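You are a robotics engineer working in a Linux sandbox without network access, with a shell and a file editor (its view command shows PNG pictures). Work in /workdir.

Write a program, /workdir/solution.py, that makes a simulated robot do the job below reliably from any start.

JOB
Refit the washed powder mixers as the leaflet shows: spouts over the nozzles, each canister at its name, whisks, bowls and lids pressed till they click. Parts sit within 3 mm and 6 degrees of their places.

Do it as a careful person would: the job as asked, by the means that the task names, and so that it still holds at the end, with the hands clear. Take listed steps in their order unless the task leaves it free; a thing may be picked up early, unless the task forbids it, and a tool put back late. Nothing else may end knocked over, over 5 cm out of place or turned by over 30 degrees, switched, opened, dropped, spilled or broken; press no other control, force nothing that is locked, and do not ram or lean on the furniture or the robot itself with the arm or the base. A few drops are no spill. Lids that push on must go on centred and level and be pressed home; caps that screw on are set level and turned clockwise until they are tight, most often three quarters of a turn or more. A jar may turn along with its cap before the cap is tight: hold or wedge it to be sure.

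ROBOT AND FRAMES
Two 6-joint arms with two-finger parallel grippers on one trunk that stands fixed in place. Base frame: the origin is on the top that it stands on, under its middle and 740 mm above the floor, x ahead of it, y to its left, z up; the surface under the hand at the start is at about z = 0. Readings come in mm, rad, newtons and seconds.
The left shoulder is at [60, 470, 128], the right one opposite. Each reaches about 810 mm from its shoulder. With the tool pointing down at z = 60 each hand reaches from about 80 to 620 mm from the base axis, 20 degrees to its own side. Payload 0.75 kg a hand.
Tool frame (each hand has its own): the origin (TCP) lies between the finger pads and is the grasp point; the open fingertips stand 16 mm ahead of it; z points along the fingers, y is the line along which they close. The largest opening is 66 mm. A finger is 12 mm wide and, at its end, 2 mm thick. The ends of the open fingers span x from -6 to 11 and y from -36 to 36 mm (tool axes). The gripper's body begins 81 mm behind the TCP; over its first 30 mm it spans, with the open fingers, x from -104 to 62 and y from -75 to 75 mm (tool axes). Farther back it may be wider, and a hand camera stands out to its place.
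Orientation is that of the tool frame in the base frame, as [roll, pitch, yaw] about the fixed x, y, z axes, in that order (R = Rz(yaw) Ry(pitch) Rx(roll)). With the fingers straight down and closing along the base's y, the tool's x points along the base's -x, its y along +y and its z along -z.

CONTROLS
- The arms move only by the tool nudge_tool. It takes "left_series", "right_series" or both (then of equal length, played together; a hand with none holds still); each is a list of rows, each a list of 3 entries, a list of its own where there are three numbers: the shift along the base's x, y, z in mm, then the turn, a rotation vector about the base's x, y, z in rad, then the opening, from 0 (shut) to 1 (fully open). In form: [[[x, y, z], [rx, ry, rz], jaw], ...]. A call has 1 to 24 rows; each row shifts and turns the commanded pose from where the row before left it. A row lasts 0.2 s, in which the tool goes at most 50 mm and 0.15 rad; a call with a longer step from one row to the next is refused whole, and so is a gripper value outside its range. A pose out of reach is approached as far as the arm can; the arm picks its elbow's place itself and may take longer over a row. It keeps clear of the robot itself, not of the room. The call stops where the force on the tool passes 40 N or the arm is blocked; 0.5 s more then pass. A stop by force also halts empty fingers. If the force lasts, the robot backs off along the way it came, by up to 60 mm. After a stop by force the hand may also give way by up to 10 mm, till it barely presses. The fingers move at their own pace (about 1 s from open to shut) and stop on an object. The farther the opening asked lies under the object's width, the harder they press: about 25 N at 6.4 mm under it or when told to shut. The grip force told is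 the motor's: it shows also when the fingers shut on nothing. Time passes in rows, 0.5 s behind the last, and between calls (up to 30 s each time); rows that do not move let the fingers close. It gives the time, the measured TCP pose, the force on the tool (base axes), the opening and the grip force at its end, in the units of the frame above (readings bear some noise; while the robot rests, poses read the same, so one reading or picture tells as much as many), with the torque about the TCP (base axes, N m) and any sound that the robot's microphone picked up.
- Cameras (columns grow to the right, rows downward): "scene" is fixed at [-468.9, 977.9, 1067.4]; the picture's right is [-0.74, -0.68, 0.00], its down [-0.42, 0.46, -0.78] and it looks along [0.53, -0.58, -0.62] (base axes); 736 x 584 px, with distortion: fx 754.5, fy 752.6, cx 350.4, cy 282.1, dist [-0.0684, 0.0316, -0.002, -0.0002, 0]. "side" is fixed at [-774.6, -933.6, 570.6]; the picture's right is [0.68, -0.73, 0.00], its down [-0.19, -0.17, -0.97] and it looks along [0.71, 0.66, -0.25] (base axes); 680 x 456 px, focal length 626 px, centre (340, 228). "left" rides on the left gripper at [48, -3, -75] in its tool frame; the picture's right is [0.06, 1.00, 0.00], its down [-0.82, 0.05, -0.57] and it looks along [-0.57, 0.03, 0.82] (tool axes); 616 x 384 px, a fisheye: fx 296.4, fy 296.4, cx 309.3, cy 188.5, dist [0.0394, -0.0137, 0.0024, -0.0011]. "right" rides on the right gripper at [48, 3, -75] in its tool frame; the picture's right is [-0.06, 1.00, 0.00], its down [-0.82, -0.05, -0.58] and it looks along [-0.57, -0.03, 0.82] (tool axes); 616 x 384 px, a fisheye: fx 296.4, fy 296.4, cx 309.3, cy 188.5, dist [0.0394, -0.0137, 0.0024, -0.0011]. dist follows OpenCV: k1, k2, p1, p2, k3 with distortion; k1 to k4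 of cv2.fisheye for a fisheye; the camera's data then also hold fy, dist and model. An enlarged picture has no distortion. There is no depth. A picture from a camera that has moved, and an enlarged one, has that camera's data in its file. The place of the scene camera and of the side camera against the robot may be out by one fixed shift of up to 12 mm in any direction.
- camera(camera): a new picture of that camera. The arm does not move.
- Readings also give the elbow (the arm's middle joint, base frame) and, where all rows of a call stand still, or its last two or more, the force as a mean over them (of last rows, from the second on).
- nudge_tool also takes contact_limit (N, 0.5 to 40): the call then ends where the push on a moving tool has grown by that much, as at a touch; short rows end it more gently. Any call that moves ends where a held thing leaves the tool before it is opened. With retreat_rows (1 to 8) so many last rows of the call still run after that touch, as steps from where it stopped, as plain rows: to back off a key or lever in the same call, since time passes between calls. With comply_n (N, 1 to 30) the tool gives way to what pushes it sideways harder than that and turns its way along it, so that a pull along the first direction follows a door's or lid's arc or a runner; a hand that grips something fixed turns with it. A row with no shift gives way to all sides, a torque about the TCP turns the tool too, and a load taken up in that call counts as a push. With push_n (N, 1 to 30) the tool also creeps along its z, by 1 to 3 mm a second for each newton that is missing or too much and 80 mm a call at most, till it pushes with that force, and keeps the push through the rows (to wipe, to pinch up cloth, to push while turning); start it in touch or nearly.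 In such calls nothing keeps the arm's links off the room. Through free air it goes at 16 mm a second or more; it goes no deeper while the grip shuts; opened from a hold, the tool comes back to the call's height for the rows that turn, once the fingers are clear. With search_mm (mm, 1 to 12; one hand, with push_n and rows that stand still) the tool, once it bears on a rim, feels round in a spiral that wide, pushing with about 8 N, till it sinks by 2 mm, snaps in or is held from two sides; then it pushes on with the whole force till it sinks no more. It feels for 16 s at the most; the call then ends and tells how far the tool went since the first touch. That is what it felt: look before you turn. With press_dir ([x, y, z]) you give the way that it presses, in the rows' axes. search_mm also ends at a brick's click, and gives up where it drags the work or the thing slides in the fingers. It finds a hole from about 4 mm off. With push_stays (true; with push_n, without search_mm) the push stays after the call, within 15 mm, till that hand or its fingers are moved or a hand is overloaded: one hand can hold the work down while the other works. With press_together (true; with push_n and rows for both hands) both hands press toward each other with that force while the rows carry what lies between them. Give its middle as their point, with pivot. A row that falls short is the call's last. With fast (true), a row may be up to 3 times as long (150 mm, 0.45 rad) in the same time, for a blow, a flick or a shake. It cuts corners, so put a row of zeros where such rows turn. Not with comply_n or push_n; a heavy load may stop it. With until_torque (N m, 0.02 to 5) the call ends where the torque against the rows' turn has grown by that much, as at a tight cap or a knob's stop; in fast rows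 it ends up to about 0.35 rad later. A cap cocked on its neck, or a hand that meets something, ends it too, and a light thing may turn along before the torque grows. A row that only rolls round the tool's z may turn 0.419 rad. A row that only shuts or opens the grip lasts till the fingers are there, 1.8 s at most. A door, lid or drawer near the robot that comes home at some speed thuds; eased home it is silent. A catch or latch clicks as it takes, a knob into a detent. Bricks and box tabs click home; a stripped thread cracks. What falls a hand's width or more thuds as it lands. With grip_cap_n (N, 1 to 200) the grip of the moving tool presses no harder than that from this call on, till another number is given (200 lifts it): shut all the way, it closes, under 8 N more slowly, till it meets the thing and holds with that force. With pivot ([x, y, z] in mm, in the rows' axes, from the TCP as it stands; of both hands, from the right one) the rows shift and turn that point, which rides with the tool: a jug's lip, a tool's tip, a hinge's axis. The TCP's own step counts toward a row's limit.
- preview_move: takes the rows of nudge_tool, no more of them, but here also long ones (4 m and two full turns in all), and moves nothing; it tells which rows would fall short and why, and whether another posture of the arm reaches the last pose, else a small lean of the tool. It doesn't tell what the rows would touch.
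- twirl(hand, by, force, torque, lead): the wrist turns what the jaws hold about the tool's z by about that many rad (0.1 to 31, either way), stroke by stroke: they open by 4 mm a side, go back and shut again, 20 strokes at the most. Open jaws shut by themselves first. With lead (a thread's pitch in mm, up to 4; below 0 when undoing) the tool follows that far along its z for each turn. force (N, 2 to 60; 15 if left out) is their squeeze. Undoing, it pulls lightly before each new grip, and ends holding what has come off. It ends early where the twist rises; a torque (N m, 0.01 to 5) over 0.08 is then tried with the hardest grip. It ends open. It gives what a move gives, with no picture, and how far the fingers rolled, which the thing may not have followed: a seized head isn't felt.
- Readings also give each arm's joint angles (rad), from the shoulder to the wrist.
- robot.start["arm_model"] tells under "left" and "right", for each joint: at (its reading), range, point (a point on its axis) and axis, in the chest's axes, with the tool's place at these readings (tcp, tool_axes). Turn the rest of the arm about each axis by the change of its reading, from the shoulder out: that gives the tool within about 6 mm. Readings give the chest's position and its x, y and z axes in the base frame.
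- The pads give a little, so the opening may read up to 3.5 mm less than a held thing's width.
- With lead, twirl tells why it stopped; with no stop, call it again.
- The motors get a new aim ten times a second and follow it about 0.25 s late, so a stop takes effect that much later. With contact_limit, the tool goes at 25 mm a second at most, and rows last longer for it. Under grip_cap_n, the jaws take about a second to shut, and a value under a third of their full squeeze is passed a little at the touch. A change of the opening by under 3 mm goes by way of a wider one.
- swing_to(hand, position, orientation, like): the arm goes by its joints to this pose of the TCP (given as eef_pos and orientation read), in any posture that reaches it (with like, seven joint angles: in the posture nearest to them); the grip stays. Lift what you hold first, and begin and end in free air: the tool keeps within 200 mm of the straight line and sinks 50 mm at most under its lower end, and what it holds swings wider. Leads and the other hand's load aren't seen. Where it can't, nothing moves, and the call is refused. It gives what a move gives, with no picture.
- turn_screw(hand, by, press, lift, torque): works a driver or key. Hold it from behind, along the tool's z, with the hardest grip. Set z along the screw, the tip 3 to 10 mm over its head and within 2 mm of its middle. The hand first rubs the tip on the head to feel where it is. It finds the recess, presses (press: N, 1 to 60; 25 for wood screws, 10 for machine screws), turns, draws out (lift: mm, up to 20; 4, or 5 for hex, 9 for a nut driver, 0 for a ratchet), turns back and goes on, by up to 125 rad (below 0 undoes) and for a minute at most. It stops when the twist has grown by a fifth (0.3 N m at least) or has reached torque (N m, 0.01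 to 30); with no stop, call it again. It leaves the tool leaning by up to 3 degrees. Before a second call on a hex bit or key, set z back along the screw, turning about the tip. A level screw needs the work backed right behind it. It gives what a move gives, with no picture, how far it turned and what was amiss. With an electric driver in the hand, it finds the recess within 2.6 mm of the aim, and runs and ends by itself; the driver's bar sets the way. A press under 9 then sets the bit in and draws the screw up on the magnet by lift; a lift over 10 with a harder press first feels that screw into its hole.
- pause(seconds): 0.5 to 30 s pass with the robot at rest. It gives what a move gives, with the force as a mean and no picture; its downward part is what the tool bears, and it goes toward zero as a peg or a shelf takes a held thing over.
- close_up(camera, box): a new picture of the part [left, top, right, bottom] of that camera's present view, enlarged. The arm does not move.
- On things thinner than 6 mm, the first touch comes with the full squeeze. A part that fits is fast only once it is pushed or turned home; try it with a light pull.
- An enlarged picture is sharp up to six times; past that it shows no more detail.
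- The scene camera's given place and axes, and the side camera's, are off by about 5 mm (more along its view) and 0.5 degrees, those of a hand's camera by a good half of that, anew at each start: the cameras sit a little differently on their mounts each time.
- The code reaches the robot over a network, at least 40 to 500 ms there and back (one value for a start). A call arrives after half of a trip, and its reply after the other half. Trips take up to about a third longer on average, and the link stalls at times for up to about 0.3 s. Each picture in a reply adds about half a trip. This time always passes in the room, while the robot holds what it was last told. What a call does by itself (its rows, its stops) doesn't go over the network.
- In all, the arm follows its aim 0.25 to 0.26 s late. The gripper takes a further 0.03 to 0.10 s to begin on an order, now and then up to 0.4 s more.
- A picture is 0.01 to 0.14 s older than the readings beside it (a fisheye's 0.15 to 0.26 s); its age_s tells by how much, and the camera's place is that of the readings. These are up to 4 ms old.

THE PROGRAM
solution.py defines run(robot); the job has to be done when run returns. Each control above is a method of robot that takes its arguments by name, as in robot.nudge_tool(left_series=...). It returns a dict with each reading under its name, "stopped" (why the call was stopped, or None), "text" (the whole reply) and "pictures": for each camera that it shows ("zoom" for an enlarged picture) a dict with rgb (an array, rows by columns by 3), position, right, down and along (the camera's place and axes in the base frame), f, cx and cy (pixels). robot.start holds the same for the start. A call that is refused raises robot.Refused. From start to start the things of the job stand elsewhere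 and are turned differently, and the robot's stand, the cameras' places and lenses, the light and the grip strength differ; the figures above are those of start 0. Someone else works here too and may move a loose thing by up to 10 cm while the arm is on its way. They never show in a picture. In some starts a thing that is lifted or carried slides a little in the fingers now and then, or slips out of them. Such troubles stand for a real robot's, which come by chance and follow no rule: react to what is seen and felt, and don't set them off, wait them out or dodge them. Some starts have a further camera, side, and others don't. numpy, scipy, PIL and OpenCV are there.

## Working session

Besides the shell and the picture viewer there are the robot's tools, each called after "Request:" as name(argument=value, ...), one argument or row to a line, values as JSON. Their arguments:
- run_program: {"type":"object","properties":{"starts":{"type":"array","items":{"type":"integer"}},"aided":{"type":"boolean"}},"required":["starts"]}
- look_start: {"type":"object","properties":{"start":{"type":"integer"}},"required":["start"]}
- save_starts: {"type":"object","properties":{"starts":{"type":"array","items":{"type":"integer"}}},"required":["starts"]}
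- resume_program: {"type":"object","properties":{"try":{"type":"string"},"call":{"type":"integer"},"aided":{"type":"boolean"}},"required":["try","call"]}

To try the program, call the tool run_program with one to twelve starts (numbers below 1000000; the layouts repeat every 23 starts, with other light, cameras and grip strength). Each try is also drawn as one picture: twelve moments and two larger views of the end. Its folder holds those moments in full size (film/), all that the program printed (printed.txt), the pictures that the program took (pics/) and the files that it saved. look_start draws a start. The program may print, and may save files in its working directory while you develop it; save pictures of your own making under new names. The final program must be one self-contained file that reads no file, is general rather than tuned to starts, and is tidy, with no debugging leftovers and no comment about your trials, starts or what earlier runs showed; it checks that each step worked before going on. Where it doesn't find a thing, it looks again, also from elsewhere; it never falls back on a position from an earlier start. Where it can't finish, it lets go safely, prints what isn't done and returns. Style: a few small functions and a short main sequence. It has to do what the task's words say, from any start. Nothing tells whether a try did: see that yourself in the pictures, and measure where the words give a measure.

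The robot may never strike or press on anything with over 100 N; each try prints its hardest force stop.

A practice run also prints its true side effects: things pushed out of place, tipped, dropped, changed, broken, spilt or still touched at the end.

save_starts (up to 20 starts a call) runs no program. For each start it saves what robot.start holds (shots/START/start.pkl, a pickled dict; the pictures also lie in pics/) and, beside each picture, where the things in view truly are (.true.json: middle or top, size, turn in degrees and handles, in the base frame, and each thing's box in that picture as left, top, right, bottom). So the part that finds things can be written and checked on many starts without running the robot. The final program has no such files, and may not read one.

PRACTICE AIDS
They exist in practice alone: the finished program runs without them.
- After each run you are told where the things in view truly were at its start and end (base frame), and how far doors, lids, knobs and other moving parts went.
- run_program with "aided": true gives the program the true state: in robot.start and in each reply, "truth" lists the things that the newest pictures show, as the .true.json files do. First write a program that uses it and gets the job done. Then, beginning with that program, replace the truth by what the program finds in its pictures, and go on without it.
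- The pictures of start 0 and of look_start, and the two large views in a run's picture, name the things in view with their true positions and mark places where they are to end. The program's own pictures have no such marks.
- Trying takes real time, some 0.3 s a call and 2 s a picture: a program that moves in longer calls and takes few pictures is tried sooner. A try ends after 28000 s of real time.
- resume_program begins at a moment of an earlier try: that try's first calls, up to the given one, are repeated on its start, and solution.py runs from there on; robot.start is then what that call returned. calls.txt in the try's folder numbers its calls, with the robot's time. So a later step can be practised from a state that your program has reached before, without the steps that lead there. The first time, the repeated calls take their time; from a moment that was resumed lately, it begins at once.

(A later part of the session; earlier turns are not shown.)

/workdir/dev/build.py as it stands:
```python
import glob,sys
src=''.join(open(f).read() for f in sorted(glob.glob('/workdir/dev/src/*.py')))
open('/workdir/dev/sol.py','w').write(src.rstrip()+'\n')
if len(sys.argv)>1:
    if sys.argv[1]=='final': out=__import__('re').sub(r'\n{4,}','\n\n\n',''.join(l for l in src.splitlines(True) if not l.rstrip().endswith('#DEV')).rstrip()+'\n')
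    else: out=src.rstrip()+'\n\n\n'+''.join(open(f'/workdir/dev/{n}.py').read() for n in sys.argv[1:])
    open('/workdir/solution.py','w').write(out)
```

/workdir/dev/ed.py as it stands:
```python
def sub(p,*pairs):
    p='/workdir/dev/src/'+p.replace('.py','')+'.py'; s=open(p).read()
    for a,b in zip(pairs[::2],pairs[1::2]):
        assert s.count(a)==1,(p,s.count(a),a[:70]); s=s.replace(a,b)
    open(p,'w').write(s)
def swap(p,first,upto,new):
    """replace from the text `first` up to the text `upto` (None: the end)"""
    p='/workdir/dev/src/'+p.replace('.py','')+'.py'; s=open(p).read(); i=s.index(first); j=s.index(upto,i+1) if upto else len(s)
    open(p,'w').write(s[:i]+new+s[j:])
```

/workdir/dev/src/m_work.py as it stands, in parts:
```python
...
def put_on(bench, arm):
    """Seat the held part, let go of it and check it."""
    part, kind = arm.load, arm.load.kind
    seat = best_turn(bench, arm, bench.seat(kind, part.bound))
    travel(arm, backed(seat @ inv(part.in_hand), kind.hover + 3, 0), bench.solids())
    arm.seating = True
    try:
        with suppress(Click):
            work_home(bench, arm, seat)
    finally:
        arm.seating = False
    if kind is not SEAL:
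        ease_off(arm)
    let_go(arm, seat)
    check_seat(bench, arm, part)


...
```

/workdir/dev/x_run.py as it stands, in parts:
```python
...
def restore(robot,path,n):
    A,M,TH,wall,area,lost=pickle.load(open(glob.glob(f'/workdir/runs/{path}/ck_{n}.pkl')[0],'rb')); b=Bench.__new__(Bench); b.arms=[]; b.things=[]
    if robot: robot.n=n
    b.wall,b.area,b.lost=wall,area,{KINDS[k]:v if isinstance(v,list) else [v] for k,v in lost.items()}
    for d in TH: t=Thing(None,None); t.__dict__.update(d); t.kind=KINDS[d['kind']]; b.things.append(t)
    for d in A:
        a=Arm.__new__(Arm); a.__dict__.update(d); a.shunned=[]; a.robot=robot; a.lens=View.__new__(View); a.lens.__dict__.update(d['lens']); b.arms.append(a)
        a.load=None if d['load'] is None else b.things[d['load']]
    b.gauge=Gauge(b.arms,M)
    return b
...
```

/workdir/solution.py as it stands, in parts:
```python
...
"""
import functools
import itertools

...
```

```bash
cd /workdir; cat > /tmp/e91.py <<'EOF'
from ed import *
sub('a_geom','import functools\n','import contextlib\nimport functools\n')
sub('m_work','with suppress(Click)','with contextlib.suppress(Click)')
EOF
PYTHONPATH=$PYTHONPATH:dev python3 /tmp/e91.py; sed -i 's/a.shunned=\[\]; a.robot/a.shunned=[]; a.seating=False; a.robot/' dev/x_run.py; python3 dev/build.py final; python3 /tmp/unused.py; awk 'length>140' solution.py | wc -l; wc -l solution.py; python3 -c "
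import importlib.util,time;t=time.time()
s=importlib.util.spec_from_file_location('s','/workdir/solution.py');m=importlib.util.module_from_spec(s);s.loader.exec_module(m);print('ok',round(time.time()-t,1))"; cp solution.py dev/final_v9.py; rm -rf dev/src_v9; cp -r dev/src dev/src_v9; diff dev/final_v8.py dev/final_v9.py | head -170
```

```text
def run 1990
undefined set()
longest [(16, 'sight_load'), (16, 'take'), (17, 'press_home'), (18, 'cheapest'), (20, 'find'), (21, 'solid'), (21, 'stopover_costs'), (24, 'sort_colours'), (26, 'refit'), (28, 'fit_shape')]
139
0
1999 solution.py
ok 1.1
7a8
> import contextlib
432a434,437
> class Click(Exception):
>     """The held part has snapped into its seat."""
> 
> 
481c486
<         self.jaw, self.load, self.shunned = 1.0, None, []
---
>         self.jaw, self.load, self.seating, self.shunned = 1.0, None, False, []
508a514,519
>     def listen(self, reply):
>         """While the load is being seated, its click ends whatever the arm is doing."""
>         if self.seating and "snap" in (reply.get("heard") or ""):
>             raise Click
>         return reply
> 
517a529
>             self.listen(self.reading)
594c606
<             view = View(self.robot.camera(camera=self.side)["pictures"][self.side])
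---
>             view = View(self.listen(self.robot.camera(camera=self.side))["pictures"][self.side])
599c611
<             view = View(self.robot.close_up(camera=self.side, box=frame)["pictures"]["zoom"])
---
>             view = View(self.listen(self.robot.close_up(camera=self.side, box=frame))["pictures"]["zoom"])
1701c1713
<     """Bear down with that force, and tell whether something clicked."""
---
>     """Bear down with that force."""
1703,1707d1714
<     return clicked(arm)
< 
< 
< def clicked(arm):
<     return "snap" in (arm.reading.get("heard") or "")
1725,1726c1732,1733
<     """Lower the held part from just over its seat and press it in; tell whether it went home.  If it comes down
<     on the rim, it feels for the way, but only within the leeway (mm), and is never pressed hard off centre."""
---
>     """Lower the held part from just over its seat and press it in; tell whether it is home with no need of a click.
>     If it comes down on the rim, it feels for the way, but only within the leeway (mm), and is never pressed hard off centre."""
1730,1731c1737
<     if clicked(arm) or push(arm, 5, 6 + int(kind.depth / 5)):
<         return True
---
>     push(arm, 5, 6 + int(kind.depth / 5))
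1736,1737c1742
<         if push(arm, 8, search_mm=4):
<             return True
---
>         push(arm, 8, search_mm=4)
1739,1741c1744,1747
<     if kind.clicks:
<         return norm(miss[:2]) < 3.2 and miss[2] > -5 and any(push(arm, force) for force in forces)
<     return miss[2] < kind.depth - 4
---
>     if kind.clicks and norm(miss[:2]) < 3.2 and miss[2] > -5:
>         for force in forces:
>             push(arm, force)
>     return not kind.clicks and miss[2] < kind.depth - 4
1745c1751
<     """Draw the hand up and back; after pressing, the first go may fall short."""
---
>     """Draw the hand up and back; after pressing, the first goes may fall short."""
1747c1753
<     for _ in range(3):
---
>     for _ in range(5):
1815,1816c1821,1822
< def put_on(bench, arm):
<     """Seat the held part.  A seal is only started on its boss, and drops the rest of the way."""
---
> def work_home(bench, arm, seat):
>     """Bring the held part from over its seat into it.  A seal is only started on its boss, and drops the rest of the way."""
1818,1819d1823
<     seat = best_turn(bench, arm, bench.seat(kind, part.bound))
<     travel(arm, backed(seat @ inv(part.in_hand), kind.hover + 3, 0), bench.solids())
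1826,1833c1830,1833
<             lower_to(arm, seat, kind.depth - 3, within=0.8, level=2.5, tries=3)
<         elif press_home(bench, arm, seat, leeway, forces):
<             ease_off(arm)
<         else:
<             withdraw(arm, kind.depth + 12 - (arm.tool() @ part.in_hand - seat)[2, 3], 0)
<             continue
<         let_go(arm, seat)
<         return check_seat(bench, arm, part)
---
>             return lower_to(arm, seat, kind.depth - 3, within=0.8, level=2.5, tries=3)
>         if press_home(bench, arm, seat, leeway, forces):
>             return
>         withdraw(arm, kind.depth + 12 - (arm.tool() @ part.in_hand - seat)[2, 3], 0)
1834a1835,1851
> 
> 
> def put_on(bench, arm):
>     """Seat the held part, let go of it and check it."""
>     part, kind = arm.load, arm.load.kind
>     seat = best_turn(bench, arm, bench.seat(kind, part.bound))
>     travel(arm, backed(seat @ inv(part.in_hand), kind.hover + 3, 0), bench.solids())
>     arm.seating = True
>     try:
>         with contextlib.suppress(Click):
>             work_home(bench, arm, seat)
>     finally:
>         arm.seating = False
>     if kind is not SEAL:
>         ease_off(arm)
>     let_go(arm, seat)
>     check_seat(bench, arm, part)
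```

Request:
run_program(
  starts=[200,201,202,203,204,205,206,207,208,209,210,211],
)

```text
start 200: the program ran to its end; ended at 1274 s after 548 calls; force stops 0; side effects: none; picture: runs/043_start200/film.png
truly, at the start (base frame, mm): bowl seal middle [404.0, 312.0, 5.0], turned 152.0 degrees; drink nozzle middle [242.0, -78.0, 10.0], turned 77.0 degrees; steam trap middle [572.0, 35.0, 10.0], turned 146.0 degrees; matcha canister middle [311.0, -375.0, 50.0], turned -1.0 degrees; bowl seal middle [198.0, 39.0, 5.0], turned -113.0 degrees; drink nozzle middle [233.0, -276.0, 10.0], turned -137.0 degrees; steam trap middle [104.0, 107.0, 10.0], turned 179.0 degrees; cocoa canister middle [301.0, 509.0, 50.0], turned 136.0 degrees; whisk wheel middle [416.0, 214.0, 13.0], turned 85.0 degrees; mixer bowl middle [347.0, -112.0, 31.0], turned -164.0 degrees; canister lid middle [565.0, -133.0, 14.0], turned -80.0 degrees; whisk wheel middle [283.0, 302.0, 13.0], turned 148.0 degrees; mixer bowl middle [429.0, -267.0, 31.0], turned -79.0 degrees; canister lid middle [471.0, 408.0, 14.0], turned 58.0 degrees; nozzle stand middle [224.0, -205.0, 11.0], turned -76.0 degrees
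truly, at the end (base frame, mm): bowl seal middle [315.0, 105.0, 60.0], turned 165.0 degrees; drink nozzle middle [264.0, 105.0, 31.0], turned -123.0 degrees; steam trap middle [314.0, -5.0, 119.0], turned 124.0 degrees; matcha canister middle [390.0, 106.0, 190.0], turned -90.0 degrees; bowl seal middle [315.0, -5.0, 60.0], turned -154.0 degrees; drink nozzle middle [263.0, -4.0, 31.0], turned -16.0 degrees; steam trap middle [314.0, 106.0, 119.0], turned -113.0 degrees; cocoa canister middle [390.0, -4.0, 190.0], turned -90.0 degrees; whisk wheel middle [315.0, -5.0, 78.0], turned -138.0 degrees; mixer bowl middle [301.0, 105.0, 86.0], turned -90.0 degrees; canister lid middle [416.0, -4.0, 247.0], turned -90.0 degrees; whisk wheel middle [316.0, 105.0, 79.0], turned -174.0 degrees; mixer bowl middle [301.0, -5.0, 86.0], turned -88.0 degrees; canister lid middle [416.0, 106.0, 247.0], turned 90.0 degrees; nozzle stand middle [224.0, -205.0, 11.0], turned -76.0 degrees

start 201: the program ran to its end; ended at 1010 s after 411 calls; force stops 0; side effects: none; picture: runs/043_start201/film.png
truly, at the start (base frame, mm): bowl seal middle [171.0, -15.0, 5.0], turned 101.0 degrees; drink nozzle middle [141.0, -200.0, 17.0], turned -121.0 degrees; steam trap middle [160.0, 69.0, 10.0], turned -122.0 degrees; matcha canister middle [262.0, -547.0, 50.0], turned 102.0 degrees; bowl seal middle [98.0, -47.0, 5.0], turned -4.0 degrees; drink nozzle middle [189.0, -205.0, 17.0], turned 151.0 degrees; steam trap middle [316.0, 128.0, 10.0], turned 153.0 degrees; cocoa canister middle [159.0, 318.0, 50.0], turned -153.0 degrees; whisk wheel middle [410.0, 128.0, 13.0], turned -111.0 degrees; mixer bowl middle [301.0, -235.0, 31.0], turned -78.0 degrees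; canister lid middle [527.0, -282.0, 14.0], turned -24.0 degrees; whisk wheel middle [229.0, 172.0, 13.0], turned 170.0 degrees; mixer bowl middle [254.0, -370.0, 31.0], turned -85.0 degrees; canister lid middle [376.0, 246.0, 14.0], turned -23.0 degrees; nozzle stand middle [205.0, -265.0, 11.0], turned -90.0 degrees
truly, at the end (base frame, mm): bowl seal middle [265.0, 5.0, 60.0], turned 102.0 degrees; drink nozzle middle [213.0, 4.0, 31.0], turned -11.0 degrees; steam trap middle [264.0, -105.0, 119.0], turned 177.0 degrees; matcha canister middle [340.0, 5.0, 190.0], turned -90.0 degrees; bowl seal middle [265.0, -105.0, 60.0], turned -121.0 degrees; drink nozzle middle [214.0, -106.0, 31.0], turned -93.0 degrees; steam trap middle [265.0, 6.0, 119.0], turned 167.0 degrees; cocoa canister middle [340.0, -105.0, 190.0], turned -90.0 degrees; whisk wheel middle [265.0, -105.0, 78.0], turned 11.0 degrees; mixer bowl middle [251.0, 5.0, 86.0], turned -91.0 degrees; canister lid middle [367.0, -104.0, 247.0], turned -90.0 degrees; whisk wheel middle [266.0, 5.0, 79.0], turned -93.0 degrees; mixer bowl middle [251.0, -105.0, 86.0], turned -90.0 degrees; canister lid middle [366.0, 5.0, 247.0], turned 90.0 degrees; nozzle stand middle [205.0, -265.0, 11.0], turned -90.0 degrees; mixer leaflet middle [627.0, 261.0, 133.0], turned -93.0 degrees

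start 202: the program ran to its end; ended at 1178 s after 485 calls; force stops 0; side effects: none; picture: runs/043_start202/film.png
truly, at the start (base frame, mm): bowl seal middle [254.0, 173.0, 5.0], turned -82.0 degrees; drink nozzle middle [146.0, -76.0, 17.0], turned 165.0 degrees; steam trap middle [157.0, 150.0, 10.0], turned -66.0 degrees; matcha canister middle [364.0, -404.0, 50.0], turned 99.0 degrees; bowl seal middle [160.0, 252.0, 5.0], turned -82.0 degrees; drink nozzle middle [99.0, -188.0, 17.0], turned 63.0 degrees; steam trap middle [276.0, 298.0, 10.0], turned 32.0 degrees; cocoa canister middle [338.0, 458.0, 50.0], turned 141.0 degrees; whisk wheel middle [517.0, 342.0, 13.0], turned -60.0 degrees; mixer bowl middle [367.0, -192.0, 31.0], turned -76.0 degrees; canister lid middle [630.0, -118.0, 14.0], turned -75.0 degrees; whisk wheel middle [210.0, -79.0, 13.0], turned 39.0 degrees; mixer bowl middle [370.0, -298.0, 31.0], turned -93.0 degrees; canister lid middle [400.0, 265.0, 14.0], turned 122.0 degrees; nozzle stand middle [255.0, -215.0, 11.0], turned -90.0 degrees
truly, at the end (base frame, mm): bowl seal middle [315.0, -54.0, 60.0], turned 176.0 degrees; drink nozzle middle [263.0, 56.0, 31.0], turned -111.0 degrees; steam trap middle [315.0, -56.0, 119.0], turned -116.0 degrees; matcha canister middle [391.0, 56.0, 190.0], turned -90.0 degrees; bowl seal middle [315.0, 55.0, 60.0], turned -23.0 degrees; drink nozzle middle [264.0, -55.0, 31.0], turned 162.0 degrees; steam trap middle [315.0, 56.0, 119.0], turned 51.0 degrees; cocoa canister middle [390.0, -55.0, 190.0], turned -90.0 degrees; whisk wheel middle [315.0, 55.0, 78.0], turned -43.0 degrees; mixer bowl middle [301.0, 55.0, 86.0], turned -90.0 degrees; canister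 lid middle [417.0, -55.0, 247.0], turned -90.0 degrees; whisk wheel middle [315.0, -55.0, 78.0], turned 14.0 degrees; mixer bowl middle [301.0, -55.0, 86.0], turned -90.0 degrees; canister lid middle [417.0, 56.0, 247.0], turned -90.0 degrees; nozzle stand middle [255.0, -215.0, 11.0], turned -90.0 degrees
Trying again: the hand was stopped: stopped in row 1 (left hand): the held thing left the tool; the commanded pose is now the measured one
Trying again: the whisk is not where it was

start 203: the program ran to its end; ended at 1054 s after 442 calls; force stops 0; side effects: none; picture: runs/043_start203/film.png
truly, at the start (base frame, mm): bowl seal middle [242.0, 168.0, 5.0], turned 76.0 degrees; drink nozzle middle [259.0, -115.0, 17.0], turned 79.0 degrees; steam trap middle [563.0, -14.0, 10.0], turned -157.0 degrees; matcha canister middle [362.0, -449.0, 50.0], turned 77.0 degrees; bowl seal middle [109.0, 232.0, 5.0], turned -132.0 degrees; drink nozzle middle [159.0, -159.0, 17.0], turned 47.0 degrees; steam trap middle [268.0, 271.0, 10.0], turned 24.0 degrees; cocoa canister middle [282.0, 463.0, 50.0], turned -46.0 degrees; whisk wheel middle [529.0, 126.0, 13.0], turned 144.0 degrees; mixer bowl middle [363.0, -196.0, 31.0], turned -82.0 degrees; canister lid middle [539.0, -224.0, 14.0], turned -34.0 degrees; whisk wheel middle [153.0, 103.0, 13.0], turned -8.0 degrees; mixer bowl middle [351.0, -302.0, 31.0], turned -166.0 degrees; canister lid middle [449.0, 368.0, 14.0], turned -160.0 degrees; nozzle stand middle [255.0, -215.0, 11.0], turned -90.0 degrees; mixer leaflet middle [679.0, 345.0, 133.0], turned -90.0 degrees
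truly, at the end (base frame, mm): bowl seal middle [315.0, -54.0, 60.0], turned -42.0 degrees; drink nozzle middle [263.0, 55.0, 31.0], turned 10.0 degrees; steam trap middle [315.0, -55.0, 119.0], turned -133.0 degrees; matcha canister middle [391.0, 55.0, 190.0], turned -90.0 degrees; drink nozzle middle [263.0, -54.0, 31.0], turned 143.0 degrees; steam trap middle [315.0, 56.0, 119.0], turned 49.0 degrees; cocoa canister middle [391.0, -55.0, 190.0], turned -90.0 degrees; mixer bowl middle [301.0, 55.0, 86.0], turned -90.0 degrees; canister lid middle [418.0, -55.0, 247.0], turned -90.0 degrees; whisk wheel middle [315.0, -55.0, 78.0], turned -91.0 degrees; mixer bowl middle [301.0, -55.0, 86.0], turned -90.0 degrees; canister lid middle [417.0, 55.0, 247.0], turned 89.0 degrees; nozzle stand middle [255.0, -215.0, 11.0], turned -90.0 degrees
Trying again: the hand was stopped: stopped in row 1 (left hand): the held thing left the tool; the commanded pose is now the measured one

start 204: the program ran to its end; ended at 1131 s after 438 calls; force stops 0; side effects: none; picture: runs/043_start204/film.png
truly, at the start (base frame, mm): bowl seal middle [113.0, 204.0, 5.0], turned 21.0 degrees; drink nozzle middle [176.0, -57.0, 17.0], turned -36.0 degrees; steam trap middle [209.0, 221.0, 10.0], turned 117.0 degrees; matcha canister middle [352.0, -393.0, 50.0], turned -49.0 degrees; bowl seal middle [136.0, 51.0, 5.0], turned -114.0 degrees; drink nozzle middle [223.0, -258.0, 25.0], turned 8.0 degrees; steam trap middle [268.0, 345.0, 10.0], turned -62.0 degrees; cocoa canister middle [409.0, 449.0, 50.0], turned 180.0 degrees; whisk wheel middle [468.0, 164.0, 13.0], turned -105.0 degrees; mixer bowl middle [332.0, -132.0, 31.0], turned 47.0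 degrees; canister lid middle [568.0, -172.0, 14.0], turned -98.0 degrees; whisk wheel middle [305.0, 457.0, 13.0], turned 96.0 degrees; mixer bowl middle [328.0, -260.0, 31.0], turned -100.0 degrees; canister lid middle [421.0, 277.0, 14.0], turned 26.0 degrees; nozzle stand middle [201.0, -217.0, 11.0], turned -81.0 degrees
truly, at the end (base frame, mm): bowl seal middle [265.0, 105.0, 60.0], turned 78.0 degrees; drink nozzle middle [213.0, 105.0, 31.0], turned -143.0 degrees; steam trap middle [265.0, -4.0, 119.0], turned 151.0 degrees; matcha canister middle [340.0, 105.0, 190.0], turned -90.0 degrees; bowl seal middle [265.0, -5.0, 60.0], turned 168.0 degrees; drink nozzle middle [213.0, -6.0, 31.0], turned 137.0 degrees; steam trap middle [266.0, 105.0, 119.0], turned -48.0 degrees; cocoa canister middle [340.0, -5.0, 190.0], turned -90.0 degrees; whisk wheel middle [265.0, -5.0, 79.0], turned -2.0 degrees; mixer bowl middle [251.0, 105.0, 86.0], turned -90.0 degrees; canister lid middle [366.0, -5.0, 247.0], turned -91.0 degrees; whisk wheel middle [265.0, 105.0, 78.0], turned 98.0 degrees; mixer bowl middle [251.0, -5.0, 86.0], turned -90.0 degrees; canister lid middle [366.0, 105.0, 247.0], turned 90.0 degrees; mixer leaflet middle [621.0, 397.0, 133.0], turned -90.0 degrees; nozzle stand middle [201.0, -217.0, 11.0], turned -81.0 degrees

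start 205: the program ran to its end; ended at 1024 s after 440 calls; force stops 0; side effects: none; picture: runs/043_start205/film.png
truly, at the start (base frame, mm): bowl seal middle [82.0, -31.0, 5.0], turned 8.0 degrees; drink nozzle middle [156.0, -109.0, 17.0], turned 110.0 degrees; steam trap middle [22.0, 260.0, 10.0], turned -88.0 degrees; matcha canister middle [370.0, -370.0, 50.0], turned 87.0 degrees; bowl seal middle [143.0, 187.0, 5.0], turned 137.0 degrees; drink nozzle middle [74.0, -108.0, 17.0], turned -79.0 degrees; steam trap middle [536.0, 16.0, 10.0], turned -41.0 degrees; cocoa canister middle [412.0, 527.0, 50.0], turned -128.0 degrees; whisk wheel middle [153.0, 32.0, 13.0], turned -117.0 degrees; mixer bowl middle [319.0, -135.0, 31.0], turned 171.0 degrees; canister lid middle [464.0, -162.0, 14.0], turned -137.0 degrees; whisk wheel middle [481.0, 114.0, 13.0], turned 64.0 degrees; mixer bowl middle [302.0, -273.0, 31.0], turned -180.0 degrees; canister lid middle [443.0, 336.0, 14.0], turned -36.0 degrees; mixer leaflet middle [629.0, 395.0, 133.0], turned -90.0 degrees; nozzle stand middle [205.0, -165.0, 11.0], turned -90.0 degrees
truly, at the end (base frame, mm): bowl seal middle [265.0, -4.0, 60.0], turned -131.0 degrees; drink nozzle middle [214.0, -5.0, 31.0], turned -145.0 degrees; steam trap middle [265.0, 105.0, 119.0], turned -3.0 degrees; matcha canister middle [340.0, 105.0, 190.0], turned -90.0 degrees; bowl seal middle [265.0, 105.0, 60.0], turned -147.0 degrees; drink nozzle middle [213.0, 105.0, 31.0], turned 12.0 degrees; steam trap middle [266.0, -5.0, 119.0], turned 50.0 degrees; cocoa canister middle [340.0, -5.0, 190.0], turned -90.0 degrees; whisk wheel middle [265.0, -5.0, 78.0], turned -42.0 degrees; mixer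 bowl middle [251.0, 105.0, 86.0], turned -89.0 degrees; canister lid middle [366.0, -5.0, 247.0], turned 90.0 degrees; whisk wheel middle [265.0, 105.0, 78.0], turned 151.0 degrees; mixer bowl middle [251.0, -5.0, 86.0], turned -90.0 degrees; canister lid middle [367.0, 105.0, 247.0], turned -89.0 degrees; mixer leaflet middle [629.0, 395.0, 133.0], turned -90.0 degrees
Trying again: the whisk is not where it was

start 206: the program ran to its end; ended at 1283 s after 531 calls; force stops 0; side effects: none; picture: runs/043_start206/film.png
truly, at the start (base frame, mm): bowl seal middle [326.0, 386.0, 5.0], turned 119.0 degrees; drink nozzle middle [200.0, -80.0, 17.0], turned -49.0 degrees; steam trap middle [319.0, 252.0, 10.0], turned -57.0 degrees; matcha canister middle [251.0, -369.0, 50.0], turned -62.0 degrees; bowl seal middle [122.0, 125.0, 5.0], turned 50.0 degrees; drink nozzle middle [142.0, -50.0, 25.0], turned 97.0 degrees; steam trap middle [503.0, 155.0, 10.0], turned -68.0 degrees; cocoa canister middle [311.0, 514.0, 50.0], turned -89.0 degrees; whisk wheel middle [143.0, 194.0, 13.0], turned 139.0 degrees; mixer bowl middle [381.0, -125.0, 31.0], turned -22.0 degrees; canister lid middle [556.0, 37.0, 14.0], turned 145.0 degrees; whisk wheel middle [137.0, 268.0, 13.0], turned -68.0 degrees; mixer bowl middle [265.0, -211.0, 31.0], turned -105.0 degrees; canister lid middle [441.0, 297.0, 14.0], turned 6.0 degrees; nozzle stand middle [124.0, -41.0, 11.0], turned -108.0 degrees
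truly, at the end (base frame, mm): bowl seal middle [265.0, 105.0, 60.0], turned 113.0 degrees; drink nozzle middle [212.0, -6.0, 31.0], turned 58.0 degrees; steam trap middle [265.0, 106.0, 119.0], turned -34.0 degrees; matcha canister middle [341.0, 105.0, 190.0], turned -90.0 degrees; bowl seal middle [265.0, -5.0, 60.0], turned 143.0 degrees; drink nozzle middle [214.0, 106.0, 31.0], turned 5.0 degrees; steam trap middle [264.0, -5.0, 119.0], turned -41.0 degrees; cocoa canister middle [341.0, -4.0, 190.0], turned -90.0 degrees; whisk wheel middle [266.0, -5.0, 79.0], turned -149.0 degrees; mixer bowl middle [251.0, 105.0, 86.0], turned -89.0 degrees; canister lid middle [368.0, -4.0, 247.0], turned 90.0 degrees; whisk wheel middle [265.0, 105.0, 78.0], turned -162.0 degrees; mixer bowl middle [251.0, -5.0, 86.0], turned -90.0 degrees; canister lid middle [368.0, 105.0, 247.0], turned 90.0 degrees; mixer leaflet middle [630.0, 427.0, 133.0], turned -90.0 degrees
Trying again: the hand was stopped on its way: stopped in row 10 (left hand): the held thing left the tool; the commanded pose is now the measured one

start 207: the program ran to its end; ended at 1119 s after 478 calls; force stops 0; side effects: none; picture: runs/043_start207/film.png
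truly, at the start (base frame, mm): bowl seal middle [394.0, 256.0, 5.0], turned -44.0 degrees; drink nozzle middle [77.0, -49.0, 17.0], turned -94.0 degrees; steam trap middle [176.0, 75.0, 10.0], turned 144.0 degrees; matcha canister middle [310.0, -400.0, 50.0], turned 59.0 degrees; bowl seal middle [230.0, 326.0, 5.0], turned -166.0 degrees; drink nozzle middle [246.0, -176.0, 25.0], turned -91.0 degrees; steam trap middle [56.0, 228.0, 10.0], turned 138.0 degrees; cocoa canister middle [353.0, 473.0, 50.0], turned 10.0 degrees; whisk wheel middle [246.0, 227.0, 13.0], turned 52.0 degrees; mixer bowl middle [351.0, -116.0, 31.0], turned 145.0 degrees; canister lid middle [523.0, -195.0, 14.0], turned 130.0 degrees; whisk wheel middle [523.0, 225.0, 13.0], turned 165.0 degrees; mixer bowl middle [366.0, -252.0, 31.0], turned -87.0 degrees; canister lid middle [465.0, 366.0, 14.0], turned -19.0 degrees; nozzle stand middle [246.0, -149.0, 11.0], turned -91.0 degrees
truly, at the end (base frame, mm): bowl seal middle [315.0, -5.0, 60.0], turned 11.0 degrees; drink nozzle middle [263.0, 105.0, 31.0], turned 144.0 degrees; steam trap middle [315.0, -5.0, 119.0], turned 96.0 degrees; matcha canister middle [390.0, 105.0, 190.0], turned -90.0 degrees; bowl seal middle [315.0, 105.0, 60.0], turned -101.0 degrees; drink nozzle middle [263.0, -5.0, 31.0], turned 27.0 degrees; steam trap middle [314.0, 105.0, 119.0], turned -144.0 degrees; cocoa canister middle [391.0, -5.0, 190.0], turned -90.0 degrees; whisk wheel middle [315.0, -5.0, 78.0], turned 105.0 degrees; mixer bowl middle [301.0, 105.0, 86.0], turned -90.0 degrees; canister lid middle [418.0, -5.0, 247.0], turned 90.0 degrees; whisk wheel middle [315.0, 105.0, 78.0], turned -149.0 degrees; mixer bowl middle [301.0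, -5.0, 86.0], turned -89.0 degrees; canister lid middle [417.0, 105.0, 247.0], turned 91.0 degrees; mixer leaflet middle [659.0, 390.0, 133.0], turned -90.0 degrees
Trying again: the hand does not get to its place
Trying again: the bowl is not where it was

start 208: the program ran to its end; ended at 1110 s after 464 calls; force stops 0; side effects: none; picture: runs/043_start208/film.png
truly, at the start (base frame, mm): bowl seal middle [294.0, 315.0, 5.0], turned -62.0 degrees; drink nozzle middle [327.0, -162.0, 21.0], turned -81.0 degrees; steam trap middle [514.0, 278.0, 10.0], turned 89.0 degrees; matcha canister middle [330.0, -487.0, 50.0], turned -122.0 degrees; bowl seal middle [436.0, 223.0, 5.0], turned 85.0 degrees; drink nozzle middle [235.0, -189.0, 25.0], turned -167.0 degrees; steam trap middle [64.0, 172.0, 10.0], turned 67.0 degrees; cocoa canister middle [442.0, 425.0, 50.0], turned -176.0 degrees; whisk wheel middle [324.0, 120.0, 13.0], turned -131.0 degrees; mixer bowl middle [366.0, -243.0, 31.0], turned -78.0 degrees; canister lid middle [575.0, -120.0, 14.0], turned -42.0 degrees; whisk wheel middle [552.0, 8.0, 13.0], turned 84.0 degrees; mixer bowl middle [345.0, -357.0, 31.0], turned -88.0 degrees; canister lid middle [535.0, 109.0, 14.0], turned -173.0 degrees; nozzle stand middle [213.0, -182.0, 11.0], turned -79.0 degrees; mixer leaflet middle [686.0, 277.0, 133.0], turned -90.0 degrees
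truly, at the end (base frame, mm): bowl seal middle [315.0, 5.0, 60.0], turned -25.0 degrees; drink nozzle middle [262.0, 5.0, 31.0], turned -171.0 degrees; steam trap middle [315.0, 6.0, 119.0], turned 78.0 degrees; matcha canister middle [390.0, 6.0, 190.0], turned -90.0 degrees; bowl seal middle [315.0, -105.0, 60.0], turned -152.0 degrees; drink nozzle middle [264.0, -106.0, 31.0], turned -46.0 degrees; steam trap middle [315.0, -104.0, 119.0], turned 7.0 degrees; cocoa canister middle [391.0, -105.0, 190.0], turned -90.0 degrees; whisk wheel middle [315.0, 5.0, 78.0], turned 11.0 degrees; mixer bowl middle [301.0, 5.0, 86.0], turned -90.0 degrees; canister lid middle [417.0, -105.0, 247.0], turned 90.0 degrees; whisk wheel middle [316.0, -105.0, 79.0], turned -114.0 degrees; mixer bowl middle [301.0, -105.0, 86.0], turned -89.0 degrees; canister lid middle [417.0, 6.0, 247.0], turned -90.0 degrees; nozzle stand middle [213.0, -182.0, 11.0], turned -79.0 degrees
Trying again: the whisk is not where it was

start 209: the program ran to its end; ended at 1172 s after 454 calls; force stops 0; side effects: none; picture: runs/043_start209/film.png
truly, at the start (base frame, mm): bowl seal middle [119.0, 31.0, 5.0], turned 50.0 degrees; drink nozzle middle [202.0, -65.0, 17.0], turned -50.0 degrees; steam trap middle [583.0, 98.0, 10.0], turned -92.0 degrees; matcha canister middle [263.0, -412.0, 50.0], turned -56.0 degrees; bowl seal middle [227.0, 317.0, 5.0], turned -112.0 degrees; drink nozzle middle [149.0, -200.0, 25.0], turned -99.0 degrees; steam trap middle [222.0, 410.0, 10.0], turned -175.0 degrees; cocoa canister middle [376.0, 432.0, 50.0], turned 59.0 degrees; whisk wheel middle [121.0, -64.0, 13.0], turned -37.0 degrees; mixer bowl middle [382.0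, -111.0, 31.0], turned -11.0 degrees; canister lid middle [540.0, -137.0, 14.0], turned -9.0 degrees; whisk wheel middle [59.0, 306.0, 13.0], turned -174.0 degrees; mixer bowl middle [274.0, -158.0, 31.0], turned -131.0 degrees; canister lid middle [370.0, 246.0, 14.0], turned -2.0 degrees; nozzle stand middle [153.0, -174.0, 11.0], turned -99.0 degrees
truly, at the end (base frame, mm): bowl seal middle [265.0, -5.0, 60.0], turned 125.0 degrees; drink nozzle middle [213.0, 104.0, 31.0], turned 72.0 degrees; steam trap middle [266.0, -5.0, 119.0], turned -105.0 degrees; matcha canister middle [341.0, 105.0, 190.0], turned -90.0 degrees; bowl seal middle [265.0, 105.0, 60.0], turned -156.0 degrees; drink nozzle middle [212.0, -6.0, 31.0], turned 4.0 degrees; steam trap middle [266.0, 104.0, 119.0], turned -113.0 degrees; cocoa canister middle [341.0, -6.0, 190.0], turned -90.0 degrees; whisk wheel middle [265.0, -5.0, 79.0], turned -112.0 degrees; mixer bowl middle [251.0, 105.0, 86.0], turned -89.0 degrees; canister lid middle [367.0, -6.0, 247.0], turned 90.0 degrees; whisk wheel middle [265.0, 105.0, 78.0], turned 114.0 degrees; mixer bowl middle [251.0, -5.0, 86.0], turned -90.0 degrees; canister lid middle [367.0, 105.0, 247.0], turned 90.0 degrees; mixer leaflet middle [622.0, 420.0, 133.0], turned -91.0 degrees
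Trying again: the seal did not come up
Trying again: the cocoa canister is not where it was

start 210: the program ran to its end; ended at 1435 s after 548 calls; force stops 0; side effects: none; picture: runs/043_start210/film.png
truly, at the start (base frame, mm): bowl seal middle [100.0, -110.0, 5.0], turned 89.0 degrees; drink nozzle middle [101.0, -108.0, 14.0], turned -14.0 degrees; steam trap middle [548.0, 5.0, 10.0], turned 177.0 degrees; matcha canister middle [326.0, -449.0, 50.0], turned 116.0 degrees; bowl seal middle [245.0, 328.0, 5.0], turned -108.0 degrees; drink nozzle middle [84.0, -221.0, 17.0], turned -133.0 degrees; steam trap middle [201.0, 130.0, 10.0], turned 133.0 degrees; cocoa canister middle [419.0, 393.0, 50.0], turned -117.0 degrees; whisk wheel middle [234.0, -64.0, 13.0], turned 120.0 degrees; mixer bowl middle [364.0, -189.0, 31.0], turned 105.0 degrees; canister lid middle [554.0, -229.0, 14.0], turned -11.0 degrees; whisk wheel middle [265.0, 420.0, 13.0], turned -54.0 degrees; mixer bowl middle [371.0, -320.0, 31.0], turned -76.0 degrees; canister lid middle [443.0, 225.0, 14.0], turned 159.0 degrees; nozzle stand middle [255.0, -215.0, 11.0], turned -90.0 degrees
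truly, at the end (base frame, mm): bowl seal middle [315.0, -55.0, 60.0], turned 12.0 degrees; drink nozzle middle [263.0, 56.0, 31.0], turned 33.0 degrees; steam trap middle [315.0, -55.0, 119.0], turned 63.0 degrees; matcha canister middle [391.0, 55.0, 190.0], turned -90.0 degrees; bowl seal middle [315.0, 55.0, 60.0], turned -78.0 degrees; drink nozzle middle [262.0, -56.0, 31.0], turned -37.0 degrees; steam trap middle [315.0, 55.0, 119.0], turned -176.0 degrees; cocoa canister middle [391.0, -55.0, 190.0], turned -90.0 degrees; whisk wheel middle [315.0, -55.0, 78.0], turned 87.0 degrees; mixer bowl middle [301.0, 55.0, 86.0], turned -89.0 degrees; canister lid middle [418.0, -55.0, 247.0], turned -90.0 degrees; whisk wheel middle [315.0, 55.0, 78.0], turned -179.0 degrees; mixer bowl middle [301.0, -55.0, 86.0], turned -90.0 degrees; canister lid middle [417.0, 55.0, 247.0], turned -90.0 degrees; nozzle stand middle [255.0, -215.0, 11.0], turned -90.0 degrees; mixer leaflet middle [646.0, 287.0, 133.0], turned -90.0 degrees
Trying again: the bowl did not come up
Trying again: the hand was stopped on its way: stopped in row 8 (right hand): the held thing left the tool; the commanded pose is now the measured one

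start 211: the program ran to its end; ended at 1159 s after 450 calls; force stops 0; side effects: none; picture: runs/043_start211/film.png
truly, at the start (base frame, mm): bowl seal middle [229.0, 270.0, 5.0], turned 104.0 degrees; drink nozzle middle [243.0, -238.0, 17.0], turned 56.0 degrees; steam trap middle [20.0, 135.0, 10.0], turned 95.0 degrees; matcha canister middle [461.0, -354.0, 50.0], turned -142.0 degrees; bowl seal middle [359.0, 192.0, 5.0], turned -161.0 degrees; drink nozzle middle [117.0, -135.0, 25.0], turned 119.0 degrees; steam trap middle [347.0, 271.0, 10.0], turned -99.0 degrees; cocoa canister middle [215.0, 474.0, 50.0], turned 178.0 degrees; whisk wheel middle [155.0, 49.0, 13.0], turned 48.0 degrees; mixer bowl middle [297.0, -91.0, 31.0], turned -103.0 degrees; canister lid middle [557.0, -113.0, 14.0], turned -48.0 degrees; whisk wheel middle [401.0, 389.0, 13.0], turned 142.0 degrees; mixer bowl middle [359.0, -207.0, 31.0], turned -104.0 degrees; canister lid middle [463.0, 240.0, 14.0], turned 175.0 degrees; nozzle stand middle [101.0, -97.0, 11.0], turned -87.0 degrees
truly, at the end (base frame, mm): bowl seal middle [265.0, 105.0, 60.0], turned 144.0 degrees; drink nozzle middle [212.0, -6.0, 31.0], turned 179.0 degrees; steam trap middle [266.0, -5.0, 119.0], turned 12.0 degrees; matcha canister middle [341.0, 105.0, 190.0], turned -90.0 degrees; bowl seal middle [265.0, -5.0, 60.0], turned -16.0 degrees; drink nozzle middle [212.0, 104.0, 31.0], turned -159.0 degrees; steam trap middle [265.0, 105.0, 119.0], turned -79.0 degrees; cocoa canister middle [341.0, -5.0, 190.0], turned -90.0 degrees; whisk wheel middle [266.0, -5.0, 79.0], turned 133.0 degrees; mixer bowl middle [251.0, 105.0, 86.0], turned -88.0 degrees; canister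 lid middle [368.0, -5.0, 247.0], turned -90.0 degrees; whisk wheel middle [266.0, 105.0, 79.0], turned 160.0 degrees; mixer bowl middle [251.0, -5.0, 86.0], turned -90.0 degrees; canister lid middle [367.0, 105.0, 247.0], turned -90.0 degrees; mixer leaflet middle [626.0, 393.0, 133.0], turned -89.0 degrees
Trying again: the whisk is not where it was
```

View /workdir/runs/043_start203/film.png

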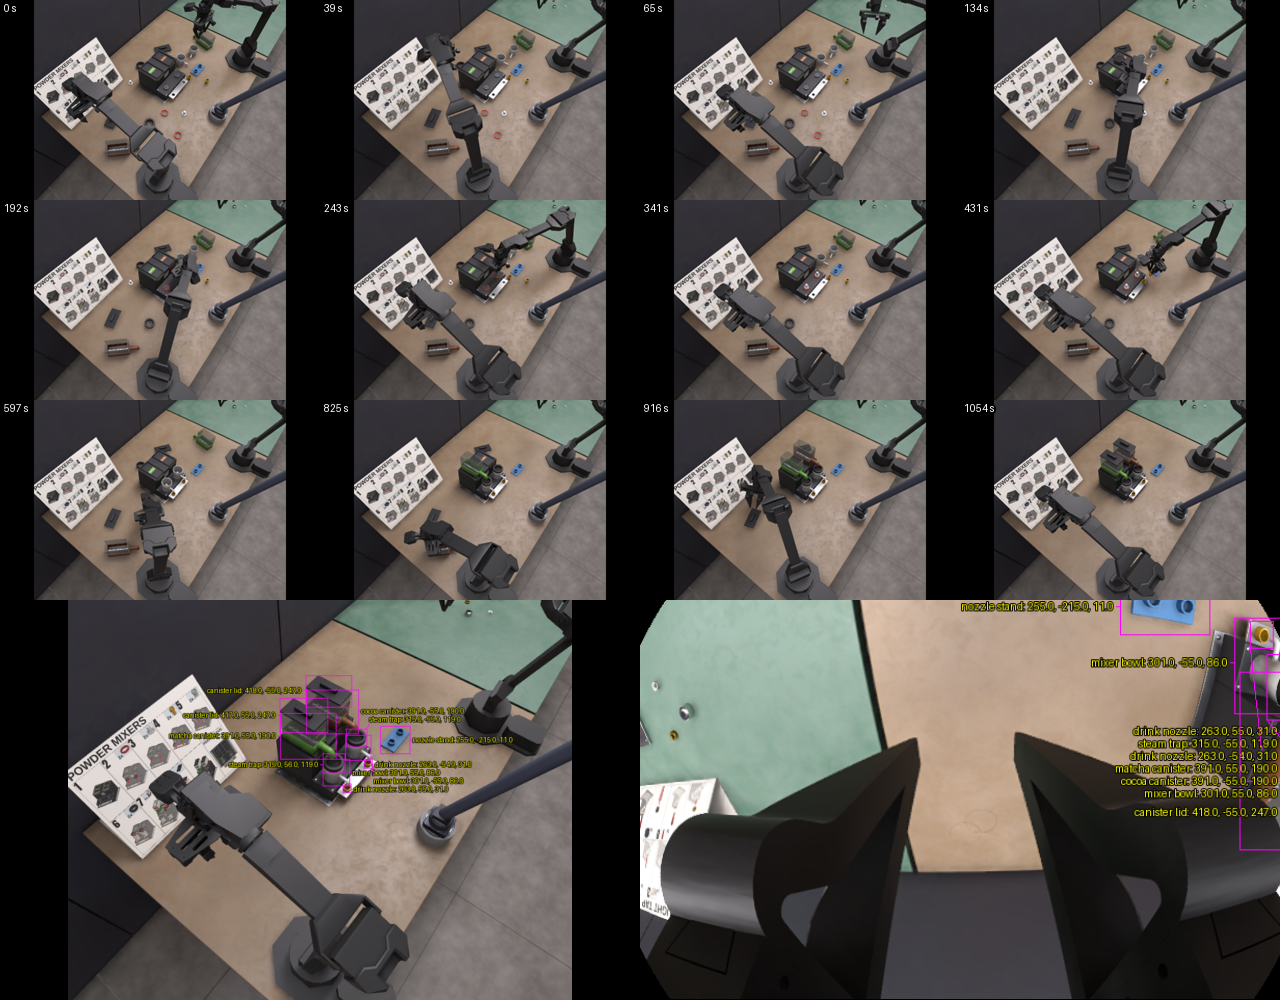

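```bash
cd /workdir; cat dev/fshow.py; ls runs/043_start203/pics | grep png | sed -n 1,200p | tr '\n' ' ' | cut -c1-1800
```

```text
# python3 dev/fshow.py RUN_startS a b step w cols : sheet of a final run's own pictures, by file order
from tools import *
import glob,os,cv2
run=glob.glob(f'runs/{sys.argv[1]}*')[0]
files=sorted(f for f in glob.glob(run+'/pics/*.png'))
a,b,st=map(int,sys.argv[2:5])
files=[f for f in files if a<=int(os.path.basename(f)[:3])<=b][::st]
ims=[(255*(cv2.imread(f)[...,::-1]/255.)**.7).astype(np.uint8) for f in files]
sheet(ims,'pics/a.png',cols=int(sys.argv[6]),w=int(sys.argv[5]),labels=[os.path.basename(f)[:-4] for f in files])
000_left.png 000_right.png 000_scene.png 000_side.png 004_zoom.png 005_left.png 008_left.png 011_left.png 013_left.png 016_left.png 020_left.png 024_left.png 028_zoom.png 029_right.png 032_right.png 035_right.png 037_right.png 040_right.png 044_right.png 048_right.png 052_zoom.png 055_zoom.png 061_zoom.png 064_left.png 066_left.png 076_zoom.png 079_zoom.png 082_zoom.png 089_zoom.png 092_zoom.png 096_left.png 102_zoom.png 107_zoom.png 110_zoom.png 116_zoom.png 118_right.png 121_right.png 125_right.png 131_zoom.png 134_zoom.png 137_zoom.png 141_zoom.png 144_left.png 147_left.png 153_left.png 158_left.png 160_left.png 165_left.png 170_zoom.png 174_zoom.png 176_zoom.png 180_zoom.png 184_zoom.png 186_right.png 195_right.png 197_right.png 199_right.png 205_right.png 210_zoom.png 212_zoom.png 214_zoom.png 219_zoom.png 221_zoom.png 224_right.png 229_right.png 234_zoom.png 236_zoom.png 238_zoom.png 243_zoom.png 245_zoom.png 249_right.png 260_zoom.png 263_zoom.png 266_zoom.png 271_zoom.png 273_zoom.png 275_right.png 287_zoom.png 291_zoom.png 293_zoom.png 298_zoom.png 300_left.png 303_left.png 308_left.png 313_zoom.png 316_zoom.png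 318_zoom.png 323_zoom.png 325_zoom.png 334_zoom.png 336_zoom.png 340_zoom.png 342_right.png 345_right.png 350_right.png 354_zoom.png 356_zoom.png 358_zoom.png 362_right.png 365_right.png 373_zoom.png 375_zoom.png 379_zoom.png 384_zoom.png 386_zoom.png 390_left.png 394_zoom.png 397_zoom.png 400_zoom.png 404_zoom.png 406_zoom.png 415_zoom.png 417_zoom.png 422_zoom.png 424_zoom.png 426_zoom.png 430_right.png 434_zoom.png 438_zoom.png 441_zoom.png 445_zoom.png 448_zoom.png 450_left.png 462_zoom.png 466_zoom.png 468_zoom.png 472_zoom.png 476_zoom.png 479_right.png 487_right.png 492_zoom.png 
```

```bash
cd /workdir; rm -f pics/a.png; python3 dev/fshow.py 043_start203 76 245 2 210 7
```

```text
(no output)
```

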